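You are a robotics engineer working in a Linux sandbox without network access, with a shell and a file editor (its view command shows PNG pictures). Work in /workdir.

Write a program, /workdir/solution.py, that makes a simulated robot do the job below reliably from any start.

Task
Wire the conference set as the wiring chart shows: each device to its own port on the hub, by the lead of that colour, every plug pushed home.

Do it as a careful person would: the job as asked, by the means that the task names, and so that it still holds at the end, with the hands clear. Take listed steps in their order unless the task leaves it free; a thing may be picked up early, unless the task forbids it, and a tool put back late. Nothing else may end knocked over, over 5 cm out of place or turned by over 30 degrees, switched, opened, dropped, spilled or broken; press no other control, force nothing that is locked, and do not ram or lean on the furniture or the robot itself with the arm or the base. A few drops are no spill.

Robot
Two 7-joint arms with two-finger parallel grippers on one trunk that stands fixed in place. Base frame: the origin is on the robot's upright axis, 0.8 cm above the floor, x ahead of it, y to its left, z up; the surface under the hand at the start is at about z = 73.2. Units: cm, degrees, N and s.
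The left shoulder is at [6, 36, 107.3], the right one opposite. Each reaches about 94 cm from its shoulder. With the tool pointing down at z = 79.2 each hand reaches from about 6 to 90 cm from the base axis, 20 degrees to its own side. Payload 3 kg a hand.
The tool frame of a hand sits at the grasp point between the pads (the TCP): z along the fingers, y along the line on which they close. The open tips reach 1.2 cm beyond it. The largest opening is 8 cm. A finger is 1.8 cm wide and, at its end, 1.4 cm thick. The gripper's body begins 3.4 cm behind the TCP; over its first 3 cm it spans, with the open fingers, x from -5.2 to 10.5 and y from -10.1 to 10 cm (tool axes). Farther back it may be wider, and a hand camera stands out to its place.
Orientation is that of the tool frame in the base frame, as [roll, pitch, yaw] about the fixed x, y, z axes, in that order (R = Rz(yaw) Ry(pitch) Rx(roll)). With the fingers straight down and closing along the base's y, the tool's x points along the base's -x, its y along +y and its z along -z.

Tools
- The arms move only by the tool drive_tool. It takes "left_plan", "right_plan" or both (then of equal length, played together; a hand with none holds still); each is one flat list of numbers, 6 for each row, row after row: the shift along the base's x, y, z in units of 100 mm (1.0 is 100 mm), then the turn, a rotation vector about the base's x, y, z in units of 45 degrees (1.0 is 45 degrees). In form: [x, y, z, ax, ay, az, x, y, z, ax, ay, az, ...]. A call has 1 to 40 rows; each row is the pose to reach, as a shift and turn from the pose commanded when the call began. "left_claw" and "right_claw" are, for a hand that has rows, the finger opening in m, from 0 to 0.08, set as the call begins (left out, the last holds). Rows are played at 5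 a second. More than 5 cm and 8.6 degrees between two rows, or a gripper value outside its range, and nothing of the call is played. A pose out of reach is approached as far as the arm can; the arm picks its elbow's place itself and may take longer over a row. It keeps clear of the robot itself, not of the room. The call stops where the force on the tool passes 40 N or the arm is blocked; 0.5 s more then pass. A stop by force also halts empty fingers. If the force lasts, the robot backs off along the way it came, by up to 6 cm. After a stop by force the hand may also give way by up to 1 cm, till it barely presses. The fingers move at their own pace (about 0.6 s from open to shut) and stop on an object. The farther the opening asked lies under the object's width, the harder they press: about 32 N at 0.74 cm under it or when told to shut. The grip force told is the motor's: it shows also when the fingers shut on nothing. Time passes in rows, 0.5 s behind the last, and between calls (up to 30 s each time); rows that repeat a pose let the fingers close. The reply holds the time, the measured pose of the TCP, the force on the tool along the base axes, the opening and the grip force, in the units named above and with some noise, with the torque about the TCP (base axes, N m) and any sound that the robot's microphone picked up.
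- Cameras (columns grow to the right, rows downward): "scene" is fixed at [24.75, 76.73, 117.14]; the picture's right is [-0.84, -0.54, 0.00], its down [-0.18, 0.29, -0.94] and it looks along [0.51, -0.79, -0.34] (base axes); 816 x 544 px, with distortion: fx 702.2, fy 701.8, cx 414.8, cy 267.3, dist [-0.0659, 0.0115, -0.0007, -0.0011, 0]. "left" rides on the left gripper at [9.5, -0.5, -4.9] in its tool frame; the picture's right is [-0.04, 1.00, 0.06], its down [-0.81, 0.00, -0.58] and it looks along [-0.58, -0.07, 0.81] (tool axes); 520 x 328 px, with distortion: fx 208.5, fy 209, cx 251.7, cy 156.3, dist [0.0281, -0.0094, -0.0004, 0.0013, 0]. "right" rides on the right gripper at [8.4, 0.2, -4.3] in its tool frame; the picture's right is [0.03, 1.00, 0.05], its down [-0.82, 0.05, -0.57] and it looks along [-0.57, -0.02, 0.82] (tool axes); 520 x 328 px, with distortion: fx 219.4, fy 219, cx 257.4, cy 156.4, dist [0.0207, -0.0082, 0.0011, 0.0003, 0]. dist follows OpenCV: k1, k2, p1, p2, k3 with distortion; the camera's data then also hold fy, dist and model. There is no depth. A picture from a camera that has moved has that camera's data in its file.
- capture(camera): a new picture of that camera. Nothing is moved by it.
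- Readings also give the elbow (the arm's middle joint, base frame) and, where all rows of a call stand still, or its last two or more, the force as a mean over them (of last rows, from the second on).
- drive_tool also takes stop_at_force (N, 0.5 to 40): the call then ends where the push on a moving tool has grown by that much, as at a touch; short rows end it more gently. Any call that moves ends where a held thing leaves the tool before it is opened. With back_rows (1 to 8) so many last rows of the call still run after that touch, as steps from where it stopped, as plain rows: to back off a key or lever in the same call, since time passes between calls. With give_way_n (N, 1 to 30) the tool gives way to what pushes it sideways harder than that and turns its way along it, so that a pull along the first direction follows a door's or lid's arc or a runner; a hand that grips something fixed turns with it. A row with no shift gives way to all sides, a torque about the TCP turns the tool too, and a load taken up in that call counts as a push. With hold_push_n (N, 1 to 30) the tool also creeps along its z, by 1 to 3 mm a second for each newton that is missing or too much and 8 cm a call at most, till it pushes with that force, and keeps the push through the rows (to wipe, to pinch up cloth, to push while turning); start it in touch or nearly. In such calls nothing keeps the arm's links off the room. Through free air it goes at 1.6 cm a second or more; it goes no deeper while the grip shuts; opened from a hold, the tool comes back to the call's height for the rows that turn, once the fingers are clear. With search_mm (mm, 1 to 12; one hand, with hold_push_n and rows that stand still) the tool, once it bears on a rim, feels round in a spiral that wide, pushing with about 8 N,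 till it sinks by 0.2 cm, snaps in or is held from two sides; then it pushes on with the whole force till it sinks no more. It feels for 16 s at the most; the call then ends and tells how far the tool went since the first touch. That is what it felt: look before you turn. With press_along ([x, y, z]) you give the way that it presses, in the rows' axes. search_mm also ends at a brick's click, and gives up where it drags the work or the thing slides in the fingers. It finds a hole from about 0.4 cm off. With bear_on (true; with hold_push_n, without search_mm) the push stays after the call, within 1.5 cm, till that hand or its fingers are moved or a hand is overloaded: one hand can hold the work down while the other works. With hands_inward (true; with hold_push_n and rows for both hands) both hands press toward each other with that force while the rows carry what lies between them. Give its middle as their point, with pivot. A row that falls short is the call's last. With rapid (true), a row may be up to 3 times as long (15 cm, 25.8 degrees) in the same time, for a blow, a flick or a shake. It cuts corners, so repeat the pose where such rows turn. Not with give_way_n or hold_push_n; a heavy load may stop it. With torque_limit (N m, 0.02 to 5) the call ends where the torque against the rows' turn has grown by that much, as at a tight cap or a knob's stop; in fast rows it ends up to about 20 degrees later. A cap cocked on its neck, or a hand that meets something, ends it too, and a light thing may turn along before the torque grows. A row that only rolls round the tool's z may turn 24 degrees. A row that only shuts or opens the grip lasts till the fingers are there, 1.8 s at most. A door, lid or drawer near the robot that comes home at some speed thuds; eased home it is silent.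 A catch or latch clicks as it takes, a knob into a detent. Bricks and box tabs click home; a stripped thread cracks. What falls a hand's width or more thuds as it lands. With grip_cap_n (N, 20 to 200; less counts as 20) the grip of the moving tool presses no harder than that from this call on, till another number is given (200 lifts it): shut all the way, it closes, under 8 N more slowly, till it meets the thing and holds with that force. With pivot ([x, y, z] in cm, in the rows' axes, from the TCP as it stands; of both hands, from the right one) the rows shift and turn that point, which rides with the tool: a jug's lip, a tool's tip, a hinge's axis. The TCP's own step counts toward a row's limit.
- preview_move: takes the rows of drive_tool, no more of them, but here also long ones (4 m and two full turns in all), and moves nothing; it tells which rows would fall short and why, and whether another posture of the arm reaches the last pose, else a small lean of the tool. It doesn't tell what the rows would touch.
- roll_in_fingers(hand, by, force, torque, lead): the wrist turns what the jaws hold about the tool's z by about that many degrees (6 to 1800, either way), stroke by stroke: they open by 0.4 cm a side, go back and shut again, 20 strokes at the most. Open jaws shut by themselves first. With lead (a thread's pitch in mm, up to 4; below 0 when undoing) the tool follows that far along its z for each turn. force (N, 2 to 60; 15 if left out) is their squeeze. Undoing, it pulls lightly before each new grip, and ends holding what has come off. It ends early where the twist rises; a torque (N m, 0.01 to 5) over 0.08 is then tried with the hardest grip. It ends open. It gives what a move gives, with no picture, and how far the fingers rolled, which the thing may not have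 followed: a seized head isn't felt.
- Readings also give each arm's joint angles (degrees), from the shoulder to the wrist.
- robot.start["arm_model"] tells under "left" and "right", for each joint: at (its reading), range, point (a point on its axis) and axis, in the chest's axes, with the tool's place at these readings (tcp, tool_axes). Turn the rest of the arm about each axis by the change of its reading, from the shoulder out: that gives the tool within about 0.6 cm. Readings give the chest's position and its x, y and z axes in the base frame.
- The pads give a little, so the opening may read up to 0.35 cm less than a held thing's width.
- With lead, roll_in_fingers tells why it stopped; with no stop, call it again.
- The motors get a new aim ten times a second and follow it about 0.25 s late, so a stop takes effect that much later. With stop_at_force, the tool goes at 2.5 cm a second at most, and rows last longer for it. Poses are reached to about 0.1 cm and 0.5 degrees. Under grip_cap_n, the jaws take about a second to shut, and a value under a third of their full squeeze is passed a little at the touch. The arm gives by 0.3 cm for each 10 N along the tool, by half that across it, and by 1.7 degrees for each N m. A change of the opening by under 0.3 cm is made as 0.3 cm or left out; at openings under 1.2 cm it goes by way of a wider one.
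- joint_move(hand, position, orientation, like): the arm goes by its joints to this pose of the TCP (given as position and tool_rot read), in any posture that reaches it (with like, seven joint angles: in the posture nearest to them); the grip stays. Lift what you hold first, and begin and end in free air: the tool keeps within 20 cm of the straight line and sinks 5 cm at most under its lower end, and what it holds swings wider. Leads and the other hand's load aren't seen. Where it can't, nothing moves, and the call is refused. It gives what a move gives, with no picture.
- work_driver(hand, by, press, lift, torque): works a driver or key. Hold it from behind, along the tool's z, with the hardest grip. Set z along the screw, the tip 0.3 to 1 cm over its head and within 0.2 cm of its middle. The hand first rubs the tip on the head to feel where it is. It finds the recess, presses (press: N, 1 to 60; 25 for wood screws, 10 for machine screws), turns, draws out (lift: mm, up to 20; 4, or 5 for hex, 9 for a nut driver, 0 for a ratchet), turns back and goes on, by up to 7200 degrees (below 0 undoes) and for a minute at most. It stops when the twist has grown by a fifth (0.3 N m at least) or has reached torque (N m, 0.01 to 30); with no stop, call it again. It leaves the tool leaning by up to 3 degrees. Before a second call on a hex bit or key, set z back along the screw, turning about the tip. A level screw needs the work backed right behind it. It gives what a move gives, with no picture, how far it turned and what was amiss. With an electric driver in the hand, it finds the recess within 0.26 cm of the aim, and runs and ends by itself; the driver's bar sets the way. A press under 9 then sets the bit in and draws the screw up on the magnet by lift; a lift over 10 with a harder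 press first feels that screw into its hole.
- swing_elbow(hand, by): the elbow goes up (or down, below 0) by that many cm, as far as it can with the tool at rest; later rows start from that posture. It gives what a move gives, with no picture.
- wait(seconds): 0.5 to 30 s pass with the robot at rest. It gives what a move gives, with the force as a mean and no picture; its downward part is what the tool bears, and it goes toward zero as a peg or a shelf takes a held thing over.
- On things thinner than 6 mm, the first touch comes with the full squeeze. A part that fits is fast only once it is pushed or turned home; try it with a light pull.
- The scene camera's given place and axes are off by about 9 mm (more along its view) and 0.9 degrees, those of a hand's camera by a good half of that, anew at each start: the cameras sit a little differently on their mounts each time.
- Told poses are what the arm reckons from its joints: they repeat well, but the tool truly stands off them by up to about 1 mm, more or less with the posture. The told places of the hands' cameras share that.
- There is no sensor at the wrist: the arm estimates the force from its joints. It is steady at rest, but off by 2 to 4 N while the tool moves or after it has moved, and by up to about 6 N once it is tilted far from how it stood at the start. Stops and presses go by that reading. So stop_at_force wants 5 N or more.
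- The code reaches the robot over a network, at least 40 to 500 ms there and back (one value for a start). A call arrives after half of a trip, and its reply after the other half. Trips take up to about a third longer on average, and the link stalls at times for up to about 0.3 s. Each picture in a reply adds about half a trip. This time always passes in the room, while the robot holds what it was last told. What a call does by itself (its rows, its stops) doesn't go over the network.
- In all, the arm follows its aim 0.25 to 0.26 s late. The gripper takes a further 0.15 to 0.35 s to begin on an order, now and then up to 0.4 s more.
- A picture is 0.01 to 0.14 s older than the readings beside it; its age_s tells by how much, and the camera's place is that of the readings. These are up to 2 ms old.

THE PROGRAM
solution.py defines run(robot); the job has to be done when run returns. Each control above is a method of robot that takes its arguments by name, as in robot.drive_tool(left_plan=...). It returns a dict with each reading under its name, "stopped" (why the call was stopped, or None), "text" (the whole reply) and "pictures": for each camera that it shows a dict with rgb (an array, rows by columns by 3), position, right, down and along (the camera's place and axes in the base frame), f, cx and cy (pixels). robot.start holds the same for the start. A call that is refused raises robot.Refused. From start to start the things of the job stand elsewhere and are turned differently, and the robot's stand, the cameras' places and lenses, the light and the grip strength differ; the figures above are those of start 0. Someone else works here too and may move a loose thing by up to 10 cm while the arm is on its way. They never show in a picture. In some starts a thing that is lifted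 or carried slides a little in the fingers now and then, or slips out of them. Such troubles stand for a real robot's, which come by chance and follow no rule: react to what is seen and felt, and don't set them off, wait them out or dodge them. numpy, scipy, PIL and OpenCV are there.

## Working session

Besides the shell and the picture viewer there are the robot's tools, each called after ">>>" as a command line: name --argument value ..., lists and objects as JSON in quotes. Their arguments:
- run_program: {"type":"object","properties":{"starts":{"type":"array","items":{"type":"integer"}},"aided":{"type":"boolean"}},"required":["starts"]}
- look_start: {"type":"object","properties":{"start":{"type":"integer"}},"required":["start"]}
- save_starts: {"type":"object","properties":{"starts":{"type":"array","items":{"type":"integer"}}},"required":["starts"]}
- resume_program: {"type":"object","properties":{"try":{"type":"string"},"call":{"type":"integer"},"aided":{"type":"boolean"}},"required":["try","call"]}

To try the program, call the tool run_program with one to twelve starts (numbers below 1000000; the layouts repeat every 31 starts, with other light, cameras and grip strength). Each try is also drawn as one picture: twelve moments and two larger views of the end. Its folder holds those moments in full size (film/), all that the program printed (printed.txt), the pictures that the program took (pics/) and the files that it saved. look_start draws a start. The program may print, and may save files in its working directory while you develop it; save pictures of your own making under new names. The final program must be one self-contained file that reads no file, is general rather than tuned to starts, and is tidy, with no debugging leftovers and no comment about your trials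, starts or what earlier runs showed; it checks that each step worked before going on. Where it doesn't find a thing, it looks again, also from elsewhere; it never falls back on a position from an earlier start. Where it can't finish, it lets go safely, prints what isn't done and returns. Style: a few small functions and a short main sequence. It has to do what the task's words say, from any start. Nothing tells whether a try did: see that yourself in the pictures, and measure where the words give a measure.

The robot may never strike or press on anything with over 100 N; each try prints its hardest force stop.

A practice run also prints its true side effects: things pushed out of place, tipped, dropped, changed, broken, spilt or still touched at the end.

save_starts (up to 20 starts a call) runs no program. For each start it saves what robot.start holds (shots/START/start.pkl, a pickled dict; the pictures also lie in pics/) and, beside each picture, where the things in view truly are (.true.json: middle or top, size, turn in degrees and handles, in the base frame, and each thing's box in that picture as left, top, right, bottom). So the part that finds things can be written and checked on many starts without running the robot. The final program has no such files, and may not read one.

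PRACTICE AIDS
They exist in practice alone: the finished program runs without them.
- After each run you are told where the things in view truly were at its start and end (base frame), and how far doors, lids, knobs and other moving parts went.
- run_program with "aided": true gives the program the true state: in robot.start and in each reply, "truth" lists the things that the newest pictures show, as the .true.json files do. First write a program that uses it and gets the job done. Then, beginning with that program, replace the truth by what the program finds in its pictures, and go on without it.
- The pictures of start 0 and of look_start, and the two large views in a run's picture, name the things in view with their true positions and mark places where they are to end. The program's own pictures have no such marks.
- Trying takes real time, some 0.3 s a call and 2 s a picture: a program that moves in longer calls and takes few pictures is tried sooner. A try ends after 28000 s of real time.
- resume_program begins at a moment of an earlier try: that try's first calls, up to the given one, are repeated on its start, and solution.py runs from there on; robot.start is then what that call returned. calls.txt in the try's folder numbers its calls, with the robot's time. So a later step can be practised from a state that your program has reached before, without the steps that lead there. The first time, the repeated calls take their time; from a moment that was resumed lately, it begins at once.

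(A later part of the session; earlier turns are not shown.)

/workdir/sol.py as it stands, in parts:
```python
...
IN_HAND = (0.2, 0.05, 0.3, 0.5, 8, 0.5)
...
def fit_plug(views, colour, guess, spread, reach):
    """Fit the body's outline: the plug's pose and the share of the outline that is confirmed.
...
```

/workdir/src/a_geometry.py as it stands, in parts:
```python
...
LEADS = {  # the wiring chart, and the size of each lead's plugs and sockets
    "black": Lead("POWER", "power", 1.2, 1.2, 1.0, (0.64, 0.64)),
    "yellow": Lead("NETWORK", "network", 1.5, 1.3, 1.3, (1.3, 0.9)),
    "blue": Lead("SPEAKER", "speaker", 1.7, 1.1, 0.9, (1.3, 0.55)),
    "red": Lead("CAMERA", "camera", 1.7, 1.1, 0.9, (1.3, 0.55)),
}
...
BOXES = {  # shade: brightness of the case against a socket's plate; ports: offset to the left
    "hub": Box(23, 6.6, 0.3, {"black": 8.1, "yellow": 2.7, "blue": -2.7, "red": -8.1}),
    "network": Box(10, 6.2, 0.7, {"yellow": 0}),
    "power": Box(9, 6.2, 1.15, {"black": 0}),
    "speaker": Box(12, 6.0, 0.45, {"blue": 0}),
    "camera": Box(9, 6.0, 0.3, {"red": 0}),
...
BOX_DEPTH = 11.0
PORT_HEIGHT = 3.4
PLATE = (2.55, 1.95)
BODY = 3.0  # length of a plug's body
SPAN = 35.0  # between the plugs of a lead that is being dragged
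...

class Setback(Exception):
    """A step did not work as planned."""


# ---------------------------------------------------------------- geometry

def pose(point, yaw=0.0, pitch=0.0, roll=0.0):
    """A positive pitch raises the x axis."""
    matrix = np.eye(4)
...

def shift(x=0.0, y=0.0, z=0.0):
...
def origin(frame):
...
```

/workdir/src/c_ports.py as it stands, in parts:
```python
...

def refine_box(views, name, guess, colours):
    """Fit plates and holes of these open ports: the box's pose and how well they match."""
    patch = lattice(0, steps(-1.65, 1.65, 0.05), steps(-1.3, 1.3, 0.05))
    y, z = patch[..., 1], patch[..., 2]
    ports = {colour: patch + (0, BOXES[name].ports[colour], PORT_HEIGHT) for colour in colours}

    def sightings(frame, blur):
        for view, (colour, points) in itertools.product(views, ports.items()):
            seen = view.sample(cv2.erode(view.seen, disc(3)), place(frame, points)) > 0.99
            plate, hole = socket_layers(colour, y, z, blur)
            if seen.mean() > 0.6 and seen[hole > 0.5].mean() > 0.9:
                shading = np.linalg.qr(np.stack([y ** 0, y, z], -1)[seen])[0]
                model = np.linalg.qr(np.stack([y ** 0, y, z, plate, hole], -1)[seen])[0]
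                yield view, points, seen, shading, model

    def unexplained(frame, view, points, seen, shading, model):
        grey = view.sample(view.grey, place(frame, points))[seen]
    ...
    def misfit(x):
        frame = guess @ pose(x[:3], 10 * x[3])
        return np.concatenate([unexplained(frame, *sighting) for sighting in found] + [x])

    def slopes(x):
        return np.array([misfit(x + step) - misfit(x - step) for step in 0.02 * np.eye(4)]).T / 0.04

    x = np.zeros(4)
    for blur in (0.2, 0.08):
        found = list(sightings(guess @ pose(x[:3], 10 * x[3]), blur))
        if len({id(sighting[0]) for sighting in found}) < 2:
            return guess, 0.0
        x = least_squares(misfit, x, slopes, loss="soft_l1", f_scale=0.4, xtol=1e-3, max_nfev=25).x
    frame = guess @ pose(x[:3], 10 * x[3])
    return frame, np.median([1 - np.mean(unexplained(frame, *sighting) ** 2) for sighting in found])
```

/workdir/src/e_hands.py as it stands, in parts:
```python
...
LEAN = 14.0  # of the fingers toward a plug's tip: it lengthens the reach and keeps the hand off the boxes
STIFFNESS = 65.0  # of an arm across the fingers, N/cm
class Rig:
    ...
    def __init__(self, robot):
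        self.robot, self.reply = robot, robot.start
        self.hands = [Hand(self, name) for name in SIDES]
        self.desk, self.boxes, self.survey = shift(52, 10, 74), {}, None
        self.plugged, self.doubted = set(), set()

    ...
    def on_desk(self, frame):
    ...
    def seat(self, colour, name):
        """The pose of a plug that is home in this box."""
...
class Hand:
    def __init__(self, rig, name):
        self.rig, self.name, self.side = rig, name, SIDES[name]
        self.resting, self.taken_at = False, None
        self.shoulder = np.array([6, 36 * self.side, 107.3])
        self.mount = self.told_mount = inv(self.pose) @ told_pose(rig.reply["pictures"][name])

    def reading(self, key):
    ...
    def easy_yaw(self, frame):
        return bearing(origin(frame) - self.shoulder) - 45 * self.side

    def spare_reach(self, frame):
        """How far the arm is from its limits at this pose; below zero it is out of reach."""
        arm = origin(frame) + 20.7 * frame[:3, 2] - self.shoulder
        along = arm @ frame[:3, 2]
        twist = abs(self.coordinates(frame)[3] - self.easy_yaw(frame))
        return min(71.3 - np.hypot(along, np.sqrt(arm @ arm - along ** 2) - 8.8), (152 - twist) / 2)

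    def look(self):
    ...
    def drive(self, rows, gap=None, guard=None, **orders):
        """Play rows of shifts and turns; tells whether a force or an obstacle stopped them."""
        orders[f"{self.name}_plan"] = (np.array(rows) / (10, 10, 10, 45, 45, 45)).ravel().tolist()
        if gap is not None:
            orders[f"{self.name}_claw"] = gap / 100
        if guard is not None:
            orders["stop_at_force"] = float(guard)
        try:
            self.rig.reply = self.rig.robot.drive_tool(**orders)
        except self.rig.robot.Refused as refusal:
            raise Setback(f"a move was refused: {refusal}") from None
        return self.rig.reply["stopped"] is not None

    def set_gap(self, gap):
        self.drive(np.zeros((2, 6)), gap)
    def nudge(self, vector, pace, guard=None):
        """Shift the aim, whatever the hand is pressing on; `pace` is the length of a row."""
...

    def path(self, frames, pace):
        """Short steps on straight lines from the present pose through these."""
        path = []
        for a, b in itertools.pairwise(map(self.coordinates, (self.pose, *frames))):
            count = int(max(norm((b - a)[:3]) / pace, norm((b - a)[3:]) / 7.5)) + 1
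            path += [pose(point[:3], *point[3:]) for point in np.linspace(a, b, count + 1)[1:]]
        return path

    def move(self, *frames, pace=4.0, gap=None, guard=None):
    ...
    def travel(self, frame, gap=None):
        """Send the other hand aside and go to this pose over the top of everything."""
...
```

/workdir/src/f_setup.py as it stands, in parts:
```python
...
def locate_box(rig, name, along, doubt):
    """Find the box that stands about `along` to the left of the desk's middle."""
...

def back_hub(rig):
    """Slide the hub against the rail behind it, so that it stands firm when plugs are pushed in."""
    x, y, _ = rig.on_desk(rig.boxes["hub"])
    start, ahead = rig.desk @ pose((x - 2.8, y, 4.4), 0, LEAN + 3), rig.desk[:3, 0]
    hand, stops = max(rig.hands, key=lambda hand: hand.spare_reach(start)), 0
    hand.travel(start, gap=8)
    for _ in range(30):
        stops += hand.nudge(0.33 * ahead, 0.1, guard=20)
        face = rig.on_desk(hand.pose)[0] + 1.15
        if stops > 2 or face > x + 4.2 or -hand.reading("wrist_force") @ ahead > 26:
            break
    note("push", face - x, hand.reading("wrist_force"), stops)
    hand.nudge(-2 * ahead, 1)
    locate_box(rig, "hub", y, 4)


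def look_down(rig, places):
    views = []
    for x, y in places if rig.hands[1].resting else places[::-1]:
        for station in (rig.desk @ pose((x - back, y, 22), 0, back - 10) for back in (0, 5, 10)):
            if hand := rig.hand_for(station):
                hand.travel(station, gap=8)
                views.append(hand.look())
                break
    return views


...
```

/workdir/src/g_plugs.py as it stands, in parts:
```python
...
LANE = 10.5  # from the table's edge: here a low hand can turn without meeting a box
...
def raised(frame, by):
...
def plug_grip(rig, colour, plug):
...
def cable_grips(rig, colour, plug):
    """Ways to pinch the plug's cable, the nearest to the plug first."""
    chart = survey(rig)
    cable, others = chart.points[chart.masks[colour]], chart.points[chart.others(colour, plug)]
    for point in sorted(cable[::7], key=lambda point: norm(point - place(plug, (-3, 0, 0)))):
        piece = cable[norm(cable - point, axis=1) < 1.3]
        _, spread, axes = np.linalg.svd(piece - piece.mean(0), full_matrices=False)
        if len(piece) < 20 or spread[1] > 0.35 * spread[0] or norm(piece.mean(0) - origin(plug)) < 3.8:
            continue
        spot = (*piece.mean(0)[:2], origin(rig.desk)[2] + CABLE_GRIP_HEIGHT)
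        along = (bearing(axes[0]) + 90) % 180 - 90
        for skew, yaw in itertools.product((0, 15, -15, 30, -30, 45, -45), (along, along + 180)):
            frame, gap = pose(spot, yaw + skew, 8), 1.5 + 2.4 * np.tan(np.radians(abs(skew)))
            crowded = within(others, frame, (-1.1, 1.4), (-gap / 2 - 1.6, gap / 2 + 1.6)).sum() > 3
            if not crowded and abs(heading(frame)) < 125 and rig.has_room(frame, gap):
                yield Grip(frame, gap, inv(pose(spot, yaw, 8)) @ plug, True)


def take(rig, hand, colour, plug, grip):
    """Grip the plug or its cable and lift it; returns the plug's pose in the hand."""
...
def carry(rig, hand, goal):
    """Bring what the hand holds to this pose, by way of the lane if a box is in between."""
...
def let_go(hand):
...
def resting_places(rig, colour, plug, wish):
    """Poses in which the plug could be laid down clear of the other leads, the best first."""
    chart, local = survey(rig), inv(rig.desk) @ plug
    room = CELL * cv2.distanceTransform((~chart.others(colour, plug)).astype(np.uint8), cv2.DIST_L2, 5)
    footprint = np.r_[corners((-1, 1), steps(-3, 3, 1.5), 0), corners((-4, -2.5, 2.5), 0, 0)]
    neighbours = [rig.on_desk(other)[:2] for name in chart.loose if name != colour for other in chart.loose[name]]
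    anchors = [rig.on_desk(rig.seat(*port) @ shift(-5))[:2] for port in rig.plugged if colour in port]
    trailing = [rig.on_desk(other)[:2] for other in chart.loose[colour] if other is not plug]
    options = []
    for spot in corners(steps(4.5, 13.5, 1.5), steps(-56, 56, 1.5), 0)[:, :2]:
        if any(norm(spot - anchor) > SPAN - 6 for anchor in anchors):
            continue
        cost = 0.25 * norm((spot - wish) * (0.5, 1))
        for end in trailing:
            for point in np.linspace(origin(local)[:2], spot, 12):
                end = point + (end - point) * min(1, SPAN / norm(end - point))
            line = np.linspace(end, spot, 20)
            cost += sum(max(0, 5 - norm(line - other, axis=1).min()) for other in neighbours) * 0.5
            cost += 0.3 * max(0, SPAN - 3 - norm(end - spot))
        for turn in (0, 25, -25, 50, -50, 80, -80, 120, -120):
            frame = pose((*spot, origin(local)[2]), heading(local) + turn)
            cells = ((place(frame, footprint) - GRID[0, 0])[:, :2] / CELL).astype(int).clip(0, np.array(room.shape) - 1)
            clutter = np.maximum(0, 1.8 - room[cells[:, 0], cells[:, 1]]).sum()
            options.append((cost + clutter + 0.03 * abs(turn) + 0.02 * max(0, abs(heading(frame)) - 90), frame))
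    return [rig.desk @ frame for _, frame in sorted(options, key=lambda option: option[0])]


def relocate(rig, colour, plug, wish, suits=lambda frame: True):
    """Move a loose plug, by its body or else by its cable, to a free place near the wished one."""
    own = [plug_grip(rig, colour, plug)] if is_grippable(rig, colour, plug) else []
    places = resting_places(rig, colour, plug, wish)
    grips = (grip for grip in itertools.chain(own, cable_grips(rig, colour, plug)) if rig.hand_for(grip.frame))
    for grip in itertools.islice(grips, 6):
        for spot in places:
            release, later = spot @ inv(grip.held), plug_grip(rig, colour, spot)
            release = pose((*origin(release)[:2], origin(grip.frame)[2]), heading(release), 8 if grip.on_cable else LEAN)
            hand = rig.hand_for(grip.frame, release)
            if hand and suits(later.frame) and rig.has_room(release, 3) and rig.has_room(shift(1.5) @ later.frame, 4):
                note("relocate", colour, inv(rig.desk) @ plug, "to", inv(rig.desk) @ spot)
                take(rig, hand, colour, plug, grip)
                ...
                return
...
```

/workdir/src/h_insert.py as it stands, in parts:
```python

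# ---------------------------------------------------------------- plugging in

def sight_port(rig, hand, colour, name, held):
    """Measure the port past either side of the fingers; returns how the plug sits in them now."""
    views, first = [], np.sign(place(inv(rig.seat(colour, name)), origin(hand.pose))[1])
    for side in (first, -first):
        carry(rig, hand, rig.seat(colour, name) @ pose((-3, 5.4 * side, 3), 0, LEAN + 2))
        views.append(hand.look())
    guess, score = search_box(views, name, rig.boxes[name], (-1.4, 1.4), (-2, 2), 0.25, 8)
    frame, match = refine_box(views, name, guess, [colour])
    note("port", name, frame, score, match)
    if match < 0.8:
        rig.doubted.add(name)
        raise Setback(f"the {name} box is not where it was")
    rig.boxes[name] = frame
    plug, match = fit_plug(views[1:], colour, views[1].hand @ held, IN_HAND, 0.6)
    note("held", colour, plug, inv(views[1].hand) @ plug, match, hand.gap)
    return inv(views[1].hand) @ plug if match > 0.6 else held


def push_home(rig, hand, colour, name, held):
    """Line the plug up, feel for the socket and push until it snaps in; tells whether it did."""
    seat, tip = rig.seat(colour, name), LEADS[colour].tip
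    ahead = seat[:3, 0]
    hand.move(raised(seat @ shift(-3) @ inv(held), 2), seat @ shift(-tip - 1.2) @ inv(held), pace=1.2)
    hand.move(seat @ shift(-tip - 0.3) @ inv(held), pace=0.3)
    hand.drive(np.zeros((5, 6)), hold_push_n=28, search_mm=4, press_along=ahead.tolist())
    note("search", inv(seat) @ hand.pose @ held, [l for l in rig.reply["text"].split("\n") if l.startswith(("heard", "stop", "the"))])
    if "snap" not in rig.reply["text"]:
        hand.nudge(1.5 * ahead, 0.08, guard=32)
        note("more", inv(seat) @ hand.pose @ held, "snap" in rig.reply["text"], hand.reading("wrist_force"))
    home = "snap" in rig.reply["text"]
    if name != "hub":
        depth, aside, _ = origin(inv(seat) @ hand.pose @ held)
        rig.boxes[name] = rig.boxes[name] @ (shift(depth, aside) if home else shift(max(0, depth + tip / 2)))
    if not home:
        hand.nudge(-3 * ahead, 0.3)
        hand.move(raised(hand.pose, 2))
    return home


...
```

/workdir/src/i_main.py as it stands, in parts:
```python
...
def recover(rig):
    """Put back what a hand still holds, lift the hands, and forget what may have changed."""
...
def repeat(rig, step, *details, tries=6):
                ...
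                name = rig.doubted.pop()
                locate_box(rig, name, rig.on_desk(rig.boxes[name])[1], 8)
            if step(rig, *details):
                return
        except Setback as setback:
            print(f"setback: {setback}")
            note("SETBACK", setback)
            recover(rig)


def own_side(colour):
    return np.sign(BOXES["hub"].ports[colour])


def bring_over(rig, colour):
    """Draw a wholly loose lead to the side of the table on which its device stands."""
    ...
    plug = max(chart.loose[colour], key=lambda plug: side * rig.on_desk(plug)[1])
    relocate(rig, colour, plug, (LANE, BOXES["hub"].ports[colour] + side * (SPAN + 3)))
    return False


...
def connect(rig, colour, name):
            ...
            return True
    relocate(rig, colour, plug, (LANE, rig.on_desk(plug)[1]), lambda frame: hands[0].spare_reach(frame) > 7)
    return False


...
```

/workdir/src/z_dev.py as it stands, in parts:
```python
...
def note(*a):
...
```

View /workdir/start0/pics/000_scene.png

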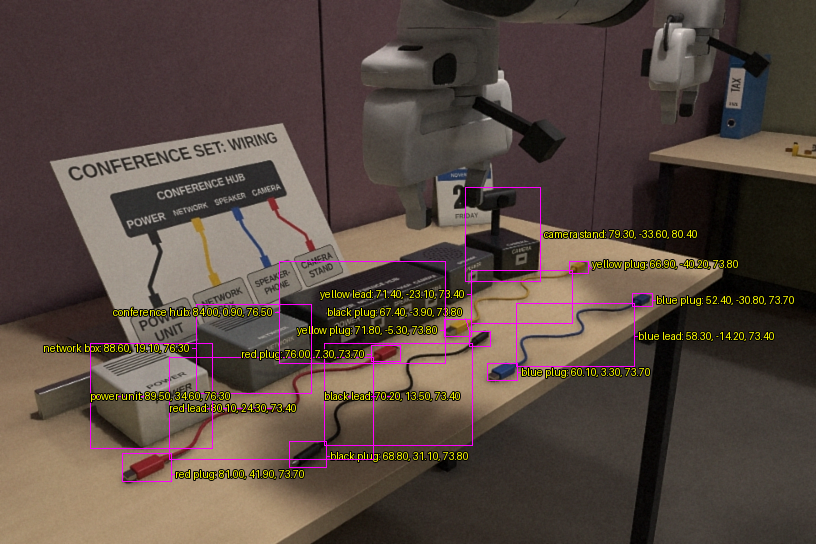

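```bash
cd /workdir && cp -r src src_v1 && python3 - <<'E'
import re
def sub(f,a,b):
    s=open('src/'+f).read(); assert s.count(a)==1,(f,a,s.count(a)); open('src/'+f,'w').write(s.replace(a,b))

# ---- ports
sub('c_ports.py','''def refine_box(views, name, guess, colours):
    """Fit plates and holes of these open ports: the box's pose and how well they match."""
''','''def refine_box(views, name, guess, colours):
    """Fit plates and holes of these open ports: the box's pose and how well they match.

    A single view only shifts the front within its plane.
    """
    def moved(x):
        return guess @ (pose(x[:3], 10 * x[3]) if len(views) > 1 else shift(0, x[1], x[2]))

''')
sub('c_ports.py','''        frame = guess @ pose(x[:3], 10 * x[3])
        return np.concatenate([unexplained(frame, *sighting) for sighting in found] + [x])''','''        return np.concatenate([unexplained(moved(x), *sighting) for sighting in found] + [x])''')
sub('c_ports.py','''        found = list(sightings(guess @ pose(x[:3], 10 * x[3]), blur))
        if len({id(sighting[0]) for sighting in found}) < 2:''','''        found = list(sightings(moved(x), blur))
        if len({id(sighting[0]) for sighting in found}) < len(views):''')
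sub('c_ports.py','''    frame = guess @ pose(x[:3], 10 * x[3])
    return frame, np.median([1 - np.mean(unexplained(frame, *sighting) ** 2) for sighting in found])

''','''    return moved(x), np.median([1 - np.mean(unexplained(moved(x), *sighting) ** 2) for sighting in found])
''')

# ---- hands
sub('e_hands.py','''        self.resting, self.taken_at = False, None''','''        self.resting, self.snapped, self.taken_at = False, False, None''')
sub('e_hands.py','- 45 * self.side','- 48 * self.side')
sub('e_hands.py','(152 - twist)','(165 - twist)')
sub('e_hands.py','''            raise Setback(f"a move was refused: {refusal}") from None
''','''            raise Setback(f"a move was refused: {refusal}") from None
        self.snapped |= any(line.startswith("heard") and "snap" in line for line in self.rig.reply["text"].split("\\n"))
''')
sub('e_hands.py','''    def path(self, frames, pace):''','''    def load(self, way):
        return -self.reading("wrist_force") @ way

    def press(self, way, limit, travel):
        """Push on in short steps, yielding to side loads, until a snap, this load or this travel."""
        start = origin(self.pose)
        for _ in range(40):
            load = self.load(way)
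            if self.snapped or load > limit or (origin(self.pose) - start) @ way > travel:
                return
            aside = (self.reading("wrist_force") + load * way) * (0.6 if load > 7 else 0)
            if self.nudge((np.clip(limit - load, 8, 24) * way + aside) / STIFFNESS, 0.09):
                return

    def unload(self, way):
        for _ in range(2):
            self.nudge(-max(0, self.load(way)) / STIFFNESS * way, 0.2)

    def path(self, frames, pace):''')

# ---- setup
s=open('src/f_setup.py').read()
a=s.index('def back_hub'); b=s.index('def look_down')
s=s[:a]+'''def back_box(rig, name):
    """Slide a box against the rail behind it, so that it stands firm when a plug is pushed in."""
    x, y, _ = rig.on_desk(rig.boxes[name] @ shift(2))
    gap, ahead = min(8, BOXES[name].width - 4.5), rig.desk[:3, 0]
    askew = (gap / 2 + 1.5) * abs(rig.boxes[name][:3, 1] @ ahead)
    start = rig.desk @ pose((x - 4.4 - askew, y, 4.4), 0, LEAN + 3)
    hand = max(rig.hands, key=lambda hand: hand.spare_reach(start))
    hand.travel(start, gap=gap)
    hand.snapped = False
    hand.press(ahead, 26 if name == "hub" else 17, RAIL - BOX_DEPTH - rig.on_desk(start)[0])
    note("push", name, rig.on_desk(hand.pose)[0] + 1.15, hand.reading("wrist_force"))
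    hand.nudge(-2 * ahead, 1)
    locate_box(rig, name, y, 4)


'''+s[b:]
open('src/f_setup.py','w').write(s)
sub('a_geometry.py','''PORT_HEIGHT = 3.4
''','''RAIL = 36.5  # from the table's front edge, at the most
PORT_HEIGHT = 3.4
''')

open('src/h_insert.py','w').write('''

# ---------------------------------------------------------------- plugging in

def sight_port(rig, hand, colour, name, held):
    """Measure the port past the side of the fingers; returns how the plug sits in them now."""
    slack = own_side(colour) * (1 if name == "hub" else -1)
    for back, aside, rise in ((3, 6.8, 3), (4, 9, 4), (3, -6.5, 3.5)):
        carry(rig, hand, rig.seat(colour, name) @ pose((-back, slack * aside, rise), 0, LEAN + 2))
        view = hand.look()
        frame, match = refine_box([view], name, rig.boxes[name], [colour])
        note("port", name, frame, match, origin(inv(rig.boxes[name]) @ frame))
        if match > 0.8 and norm(origin(frame) - origin(rig.boxes[name])) < 0.6:
            rig.boxes[name] = frame
            plug, match = fit_plug([view], colour, view.hand @ held, IN_HAND, 0.6)
            note("held", colour, plug, inv(view.hand) @ plug, match, hand.gap)
            return inv(view.hand) @ plug if match > 0.6 else held
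    rig.doubted.add(name)
    raise Setback(f"the {name} box is not where it was")


def push_home(hand, seat, held, tip):
    """Line the plug up, feel for the socket and push until it snaps; tells whether it is inside."""
    def depth():
        return tip + origin(inv(seat) @ hand.pose @ held)[0]

    ahead, hand.snapped = seat[:3, 0], False
    hand.move(raised(seat @ shift(-3) @ inv(held), 2.5), seat @ shift(-tip - 1.2) @ inv(held), pace=1.2)
    hand.move(seat @ shift(-tip - 0.3) @ inv(held), pace=0.3)
    hand.press(ahead, 13, tip + 0.8)
    note("press", depth(), hand.reading("wrist_force") @ seat[:3, :3], hand.snapped)
    if not hand.snapped and depth() < 0.3:
        hand.drive(np.zeros((5, 6)), hold_push_n=22, search_mm=4, press_along=ahead.tolist())
        note("search", inv(seat) @ hand.pose @ held, hand.snapped)
    if not hand.snapped and depth() < 0.3:
        hand.nudge(-1.6 * ahead, 0.2, guard=8)
        return False
    for limit in (31, 36):
        hand.press(ahead, limit, tip + 0.4 - depth())
    note("home", inv(seat) @ hand.pose @ held, hand.reading("wrist_force") @ seat[:3, :3], hand.snapped)
    for _ in range(2):
        if not hand.snapped:
            hand.unload(ahead)
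            hand.set_gap(hand.gap + 0.6)
            hand.set_gap(0)
            hand.press(ahead, 31, tip + 0.4 - depth())
        if not hand.snapped and depth() < tip + 0.4:
            hand.nudge(0.4 * ahead, 0.5)
            note("shove", inv(seat) @ hand.pose @ held, hand.reading("wrist_force") @ seat[:3, :3], hand.snapped)
    hand.unload(ahead)
    return True


def plug_in(rig, hand, colour, name, plug):
    held = take(rig, hand, colour, plug, plug_grip(rig, colour, plug))
    for _ in range(2):
        held = sight_port(rig, hand, colour, name, held)
        if push_home(hand, rig.seat(colour, name), held, LEADS[colour].tip):
            rig.plugged.add((colour, name))
            let_go(hand)
            return
        hand.move(raised(hand.pose, 2.5), pace=0.4, guard=8)
    raise Setback(f"the {colour} plug did not go into the {name} box")
''')
sub('i_main.py','''def own_side(colour):
    return np.sign(BOXES["hub"].ports[colour])


''','')
sub('a_geometry.py','''class Setback(Exception):
    """A step did not work as planned."""
''','''class Setback(Exception):
    """A step did not work as planned."""


def own_side(colour):
    """1 if this lead belongs on the left of the hub, -1 if on the right."""
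    return np.sign(BOXES["hub"].ports[colour])
''')
sub('i_main.py','''        back_hub(rig)
''','''        for name in ("power", "network", "hub", "speaker", "camera"):
            back_box(rig, name)
''')
sub('i_main.py','''                locate_box(rig, name, rig.on_desk(rig.boxes[name])[1], 8)
''','''                locate_box(rig, name, rig.on_desk(rig.boxes[name])[1], 8)
                back_box(rig, name)
''')
sub('i_main.py','''    relocate(rig, colour, plug, (LANE, BOXES["hub"].ports[colour] + side * (SPAN + 3)))
''','''    relocate(rig, colour, plug, (LANE, BOXES["hub"].ports[colour] + side * (SPAN + 3)), rig.hands[int(side < 0)])
''')
sub('i_main.py','''rig.on_desk(plug)[1]), lambda frame: hands[0].spare_reach(frame) > 7)''','''rig.on_desk(plug)[1]), hands[0])''')
sub('i_main.py','''            note("SETBACK", setback)
            recover(rig)
''','''            note("SETBACK", setback)
            rig.patience -= 1
            if not rig.patience:
                raise
            recover(rig)
''')
sub('e_hands.py','''        self.plugged, self.doubted = set(), set()''','''        self.plugged, self.doubted, self.patience = set(), set(), 16''')
sub('g_plugs.py','''def relocate(rig, colour, plug, wish, suits=lambda frame: True):
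    """Move a loose plug, by its body or else by its cable, to a free place near the wished one."""
''','''def relocate(rig, colour, plug, wish, taker=None):
    """Move a loose plug, by its body or else by its cable, to a free place near the wished one.

    `taker` is the hand that has to be able to take it from there.
    """
    def suits(frame):
        return any(hand.spare_reach(frame) > 6 for hand in rig.hands if taker in (hand, None))

''')
sub('g_plugs.py','''        for turn in (0, 25, -25, 50, -50, 80, -80, 120, -120):
''','''        for turn in (0, 25, -25, 50, -50, 80, -80, 120, -120)[int(norm(spot - origin(local)[:2]) < 2.5):]:
''')
sub('g_plugs.py','''    for point in sorted(cable[::7],''','''    for port in rig.plugged:
        cable = cable[(norm(cable - origin(rig.seat(*port)), axis=1) > 10) | (colour not in port)]
    for point in sorted(cable[::7],''')
E
./build.sh; grep -h "heard" runs/011_start*/log.txt | grep -o "heard[^']*" | sort | uniq -c
```

```text
     19 heard: snap
```

>>> run_program --starts '[14,31,33,35,36,37]' --aided true

```text
start 14: the program ran to its end; ended at 1044 s after 595 calls; force stops 0; side effects: none; picture: runs/013_start14/film.png
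truly, at the start (base frame, cm): yellow lead middle [67.9, -32.6, 74.8]; yellow plug middle [69.9, -14.9, 75.2], turned -13.0 degrees; yellow plug middle [61.8, -49.2, 75.2], turned 167.0 degrees; black lead middle [65.8, 15.5, 74.8]; black plug middle [66.8, 33.1, 75.1], turned -10.0 degrees; black plug middle [60.8, -1.3, 75.1], turned 170.0 degrees; red lead middle [75.2, 17.1, 74.8]; red plug middle [78.5, 34.4, 75.1], turned -18.0 degrees; red plug middle [68.0, 1.1, 75.1], turned 162.0 degrees; blue lead middle [58.5, -28.6, 74.8]; blue plug middle [61.1, -11.2, 75.1], turned -15.0 degrees; blue plug middle [51.9, -44.8, 75.1], turned 165.0 degrees; power unit middle [88.4, 23.5, 77.6], turned -97.0 degrees; camera stand middle [74.1, -46.6, 81.7], turned -111.0 degrees; network box middle [85.2, 8.3, 77.6], turned -108.0 degrees; speakerphone middle [78.2, -31.2, 77.5], turned -102.0 degrees
truly, at the end (base frame, cm): yellow lead middle [68.9, 2.8, 76.1]; yellow plug middle [80.0, 9.5, 77.9], turned -102.0 degrees; yellow plug middle [76.3, -7.7, 77.9], turned -101.0 degrees; black lead middle [73.6, 12.7, 76.5]; black plug middle [82.9, 24.8, 77.9], turned -103.0 degrees; black plug middle [77.3, -2.3, 77.9], turned -103.0 degrees; red lead middle [64.1, -29.9, 76.4]; red plug middle [73.9, -18.2, 77.9], turned -101.0 degrees; red plug middle [67.9, -44.8, 77.9], turned -107.0 degrees; blue lead middle [64.0, -19.5, 76.3]; blue plug middle [74.9, -12.9, 77.9], turned -102.0 degrees; blue plug middle [71.4, -29.7, 78.0], turned -101.0 degrees; camera stand middle [74.6, -46.9, 81.7], turned -107.0 degrees

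start 31: the program ran to its end; ended at 1718 s after 970 calls; force stops 0; side effects: none; picture: runs/013_start31/film.png
truly, at the start (base frame, cm): yellow lead middle [71.4, -23.1, 73.5]; yellow plug middle [71.8, -5.3, 73.9], turned -8.0 degrees; yellow plug middle [66.9, -40.2, 73.9], turned 172.0 degrees; black lead middle [70.2, 13.5, 73.5]; black plug middle [68.8, 31.1, 73.9], turned -2.0 degrees; black plug middle [67.4, -3.9, 73.9], turned 178.0 degrees; red lead middle [80.1, 24.3, 73.5]; red plug middle [81.0, 41.9, 73.8], turned -8.0 degrees; red plug middle [76.0, 7.3, 73.8], turned 172.0 degrees; blue lead middle [58.3, -14.2, 73.5]; blue plug middle [60.1, 3.3, 73.8], turned -13.0 degrees; blue plug middle [52.4, -30.8, 73.8], turned 167.0 degrees; speakerphone middle [82.4, -19.5, 76.3], turned -98.0 degrees; camera stand middle [79.3, -33.6, 80.5], turned -113.0 degrees; conference hub middle [84.0, 0.9, 76.6], turned -101.0 degrees; network box middle [88.6, 19.1, 76.4], turned -96.0 degrees
truly, at the end (base frame, cm): yellow lead middle [71.7, 13.8, 74.9]; yellow plug middle [82.7, 20.2, 76.6], turned -100.0 degrees; yellow plug middle [79.9, 4.2, 76.7], turned -100.0 degrees; black lead middle [75.8, 23.8, 75.0]; black plug middle [85.2, 35.4, 76.6], turned -101.0 degrees; black plug middle [80.6, 9.6, 76.6], turned -101.0 degrees; red lead middle [56.4, -10.3, 69.1]; red plug middle [53.0, -9.1, 52.1], turned -15.0 degrees; red plug middle [65.6, -19.8, 76.5], turned 12.0 degrees; blue lead middle [64.7, -4.7, 74.3]; blue plug middle [56.9, 11.8, 73.8], turned 11.0 degrees; blue plug middle [75.7, -18.1, 76.6], turned -101.0 degrees; camera stand middle [67.2, -27.0, 80.5], turned -167.0 degrees
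setback: the red lead was not gripped as planned
setback: the red plug is no longer where it was
setback: the red plug is no longer where it was
setback: the red plug is no longer where it was
setback: the red plug is no longer where it was
setback: the right hand fell short
setback: the right hand fell short
setback: the right hand fell short
setback: the right hand fell short
setback: the right hand fell short
setback: the right hand fell short
setback: no loose red plug is in sight
setback: the right hand met something
setback: the right hand met something
setback: the right hand met something
setback: the right hand met something
given up: the right hand met something
not done: the blue lead is not plugged into the hub box
not done: the red lead is not plugged into the hub box
not done: the red lead is not plugged into the camera box

start 33: the program ran to its end; ended at 1807 s after 1045 calls; force stops 1, the hardest at 40 N; side effects: none; picture: runs/013_start33/film.png
truly, at the start (base frame, cm): yellow lead middle [65.7, -4.7, 74.8]; yellow plug middle [58.2, 11.3, 75.1], turned 12.0 degrees; yellow plug middle [70.8, -21.4, 75.1], turned -158.0 degrees; black lead middle [59.4, 39.2, 74.7]; black plug middle [52.4, 55.4, 75.0], turned 17.0 degrees; black plug middle [62.4, 21.9, 75.0], turned -163.0 degrees; red lead middle [68.6, 38.8, 74.7]; red plug middle [66.0, 56.2, 75.0], turned 2.0 degrees; red plug middle [67.1, 21.3, 75.0], turned -178.0 degrees; blue lead middle [68.3, -3.3, 74.7]; blue plug middle [71.9, 13.9, 75.0], turned -15.0 degrees; blue plug middle [61.5, -19.8, 75.0], turned 175.0 degrees
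truly, at the end (base frame, cm): yellow lead middle [65.2, 27.8, 76.1]; yellow plug middle [74.2, 36.9, 77.9], turned -86.0 degrees; yellow plug middle [75.4, 20.2, 77.9], turned -85.0 degrees; black lead middle [65.9, 37.0, 75.5]; black plug middle [73.0, 49.3, 77.9], turned -87.0 degrees; black plug middle [74.0, 23.9, 75.1], turned -105.0 degrees; red lead middle [66.8, -6.1, 75.7]; red plug middle [66.9, 10.3, 75.0], turned 167.0 degrees; red plug middle [77.9, -15.5, 77.8], turned 93.0 degrees; blue lead middle [56.0, -27.9, 64.1]; blue plug middle [63.5, -25.9, 75.6], turned -110.0 degrees; blue plug middle [55.5, -28.5, 45.9], turned 44.0 degrees
setback: the left hand fell short
setback: the left hand fell short
setback: the left hand fell short
setback: the left hand fell short
setback: the left hand fell short
setback: the blue plug is no longer where it was
setback: the blue plug is no longer where it was
setback: the blue plug is no longer where it was
setback: the blue plug is no longer where it was
setback: no loose blue plug is in sight
setback: the blue lead was not gripped as planned
setback: the blue lead was not gripped as planned
setback: no loose blue plug is in sight
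setback: no loose blue plug is in sight
setback: the blue lead was not gripped as planned
setback: no loose blue plug is in sight
given up: no loose blue plug is in sight
not done: the blue lead is not plugged into the hub box
not done: the red lead is not plugged into the hub box
not done: the blue lead is not plugged into the speaker box

start 35: the program ran to its end; ended at 1476 s after 856 calls; force stops 0; side effects: none; picture: runs/013_start35/film.png
truly, at the start (base frame, cm): yellow lead middle [79.1, -10.1, 74.6]; yellow plug middle [72.6, 5.9, 75.0], turned 23.0 degrees; yellow plug middle [86.6, -26.5, 75.0], turned -157.0 degrees; black lead middle [60.4, 31.1, 74.6]; black plug middle [52.0, 46.6, 74.9], turned 22.0 degrees; black plug middle [64.9, 14.2, 74.9], turned -158.0 degrees; red lead middle [64.2, 38.7, 74.6]; red plug middle [57.9, 55.1, 74.9], turned 14.0 degrees; red plug middle [66.3, 21.3, 74.9], turned -168.0 degrees; blue lead middle [70.0, -10.5, 74.6]; blue plug middle [59.0, 3.2, 74.9], turned 32.0 degrees; blue plug middle [77.5, -26.4, 74.9], turned -148.0 degrees
truly, at the end (base frame, cm): yellow lead middle [62.8, 28.0, 75.8]; yellow plug middle [71.0, 38.3, 77.7], turned -77.0 degrees; yellow plug middle [74.7, 22.8, 77.7], turned -77.0 degrees; black lead middle [62.1, 41.5, 76.1]; black plug middle [67.4, 52.8, 77.7], turned 104.0 degrees; black plug middle [71.9, 27.6, 74.9], turned 37.0 degrees; red lead middle [71.5, -1.1, 75.8]; red plug middle [77.0, 12.2, 77.7], turned -75.0 degrees; red plug middle [82.0, -11.9, 77.7], turned -95.0 degrees; blue lead middle [70.9, 11.5, 75.5]; blue plug middle [75.7, 17.6, 77.7], turned -79.0 degrees; blue plug middle [69.9, -3.2, 75.0], turned -127.0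 degrees; power unit middle [74.2, 54.4, 77.4], turned -77.0 degrees
setback: the camera box is not where it was
setback: the blue lead cannot be taken where it lies
setback: the blue lead cannot be taken where it lies
setback: the blue lead cannot be taken where it lies
setback: the blue lead cannot be taken where it lies
setback: the blue lead cannot be taken where it lies
setback: the blue lead cannot be taken where it lies
setback: the blue lead cannot be taken where it lies
setback: the blue lead cannot be taken where it lies
setback: the blue lead cannot be taken where it lies
setback: the blue lead cannot be taken where it lies
setback: the blue lead cannot be taken where it lies
not done: the black lead is not plugged into the hub box
not done: the blue lead is not plugged into the speaker box

start 36: the program ran to its end; ended at 1292 s after 645 calls; force stops 0; side effects: none; picture: runs/013_start36/film.png
truly, at the start (base frame, cm): yellow lead middle [78.9, -11.0, 74.2]; yellow plug middle [73.6, 5.7, 74.6], turned 15.0 degrees; yellow plug middle [82.5, -28.5, 74.6], turned -165.0 degrees; black lead middle [65.1, 31.2, 74.2]; black plug middle [62.1, 48.4, 74.6], turned 4.0 degrees; black plug middle [64.8, 13.6, 74.6], turned -176.0 degrees; red lead middle [70.0, 43.8, 74.2]; red plug middle [73.7, 61.3, 74.5], turned -8.0 degrees; red plug middle [69.1, 26.7, 74.5], turned 172.0 degrees; blue lead middle [74.2, -10.5, 74.2]; blue plug middle [66.3, 5.2, 74.5], turned 20.0 degrees; blue plug middle [78.3, -27.6, 74.5], turned -160.0 degrees; network box middle [80.3, 38.1, 77.1], turned -70.0 degrees; power unit middle [77.4, 51.0, 77.1], turned -79.0 degrees
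truly, at the end (base frame, cm): yellow lead middle [67.1, 26.8, 75.7]; yellow plug middle [75.2, 37.4, 77.4], turned -81.0 degrees; yellow plug middle [77.8, 19.3, 77.3], turned -82.0 degrees; black lead middle [67.9, 36.6, 75.8]; black plug middle [73.1, 50.4, 77.3], turned -83.0 degrees; black plug middle [76.8, 24.7, 77.3], turned -83.0 degrees; red lead middle [74.8, -6.7, 76.4]; red plug middle [79.1, 8.5, 77.4], turned 99.0 degrees; red plug middle [82.8, -17.9, 77.3], turned 97.0 degrees; blue lead middle [70.5, 3.5, 75.8]; blue plug middle [78.4, 13.9, 77.3], turned -82.0 degrees; blue plug middle [80.8, -3.7, 77.4], turned -84.0 degrees

start 37: the program ran to its end; ended at 1068 s after 633 calls; force stops 0; side effects: none; picture: runs/013_start37/film.png
truly, at the start (base frame, cm): yellow lead middle [71.3, -22.7, 73.9]; yellow plug middle [67.0, -5.4, 74.3], turned 7.0 degrees; yellow plug middle [71.5, -40.4, 74.3], turned -173.0 degrees; black lead middle [60.1, 20.4, 73.9]; black plug middle [59.0, 38.0, 74.3], turned -3.0 degrees; black plug middle [57.0, 3.1, 74.3], turned 177.0 degrees; red lead middle [71.9, 24.9, 73.9]; red plug middle [72.7, 42.6, 74.2], turned -4.0 degrees; red plug middle [70.2, 7.8, 74.2], turned 176.0 degrees; blue lead middle [64.3, -20.1, 73.9]; blue plug middle [57.6, -3.9, 74.2], turned 16.0 degrees; blue plug middle [66.9, -37.5, 74.2], turned -164.0 degrees; speakerphone middle [83.7, -21.4, 76.7], turned -88.0 degrees; conference hub middle [80.1, -2.1, 77.0], turned -90.0 degrees; camera stand middle [82.6, -37.4, 80.9], turned -99.0 degrees
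truly, at the end (base frame, cm): yellow lead middle [66.1, 8.1, 75.3]; yellow plug middle [75.3, 16.9, 77.0], turned -87.0 degrees; yellow plug middle [76.1, 0.4, 77.1], turned -87.0 degrees; black lead middle [67.4, 18.0, 75.5]; black plug middle [74.7, 30.6, 77.0], turned -90.0 degrees; black plug middle [75.5, 5.8, 77.0], turned -89.0 degrees; red lead middle [69.9, -24.3, 75.5]; red plug middle [76.3, -10.5, 77.1], turned -86.0 degrees; red plug middle [77.4, -37.8, 77.0], turned -89.0 degrees; blue lead middle [66.9, -13.7, 75.3]; blue plug middle [76.0, -5.0, 77.0], turned -88.0 degrees; blue plug middle [76.6, -21.7, 77.0], turned -88.0 degrees
```

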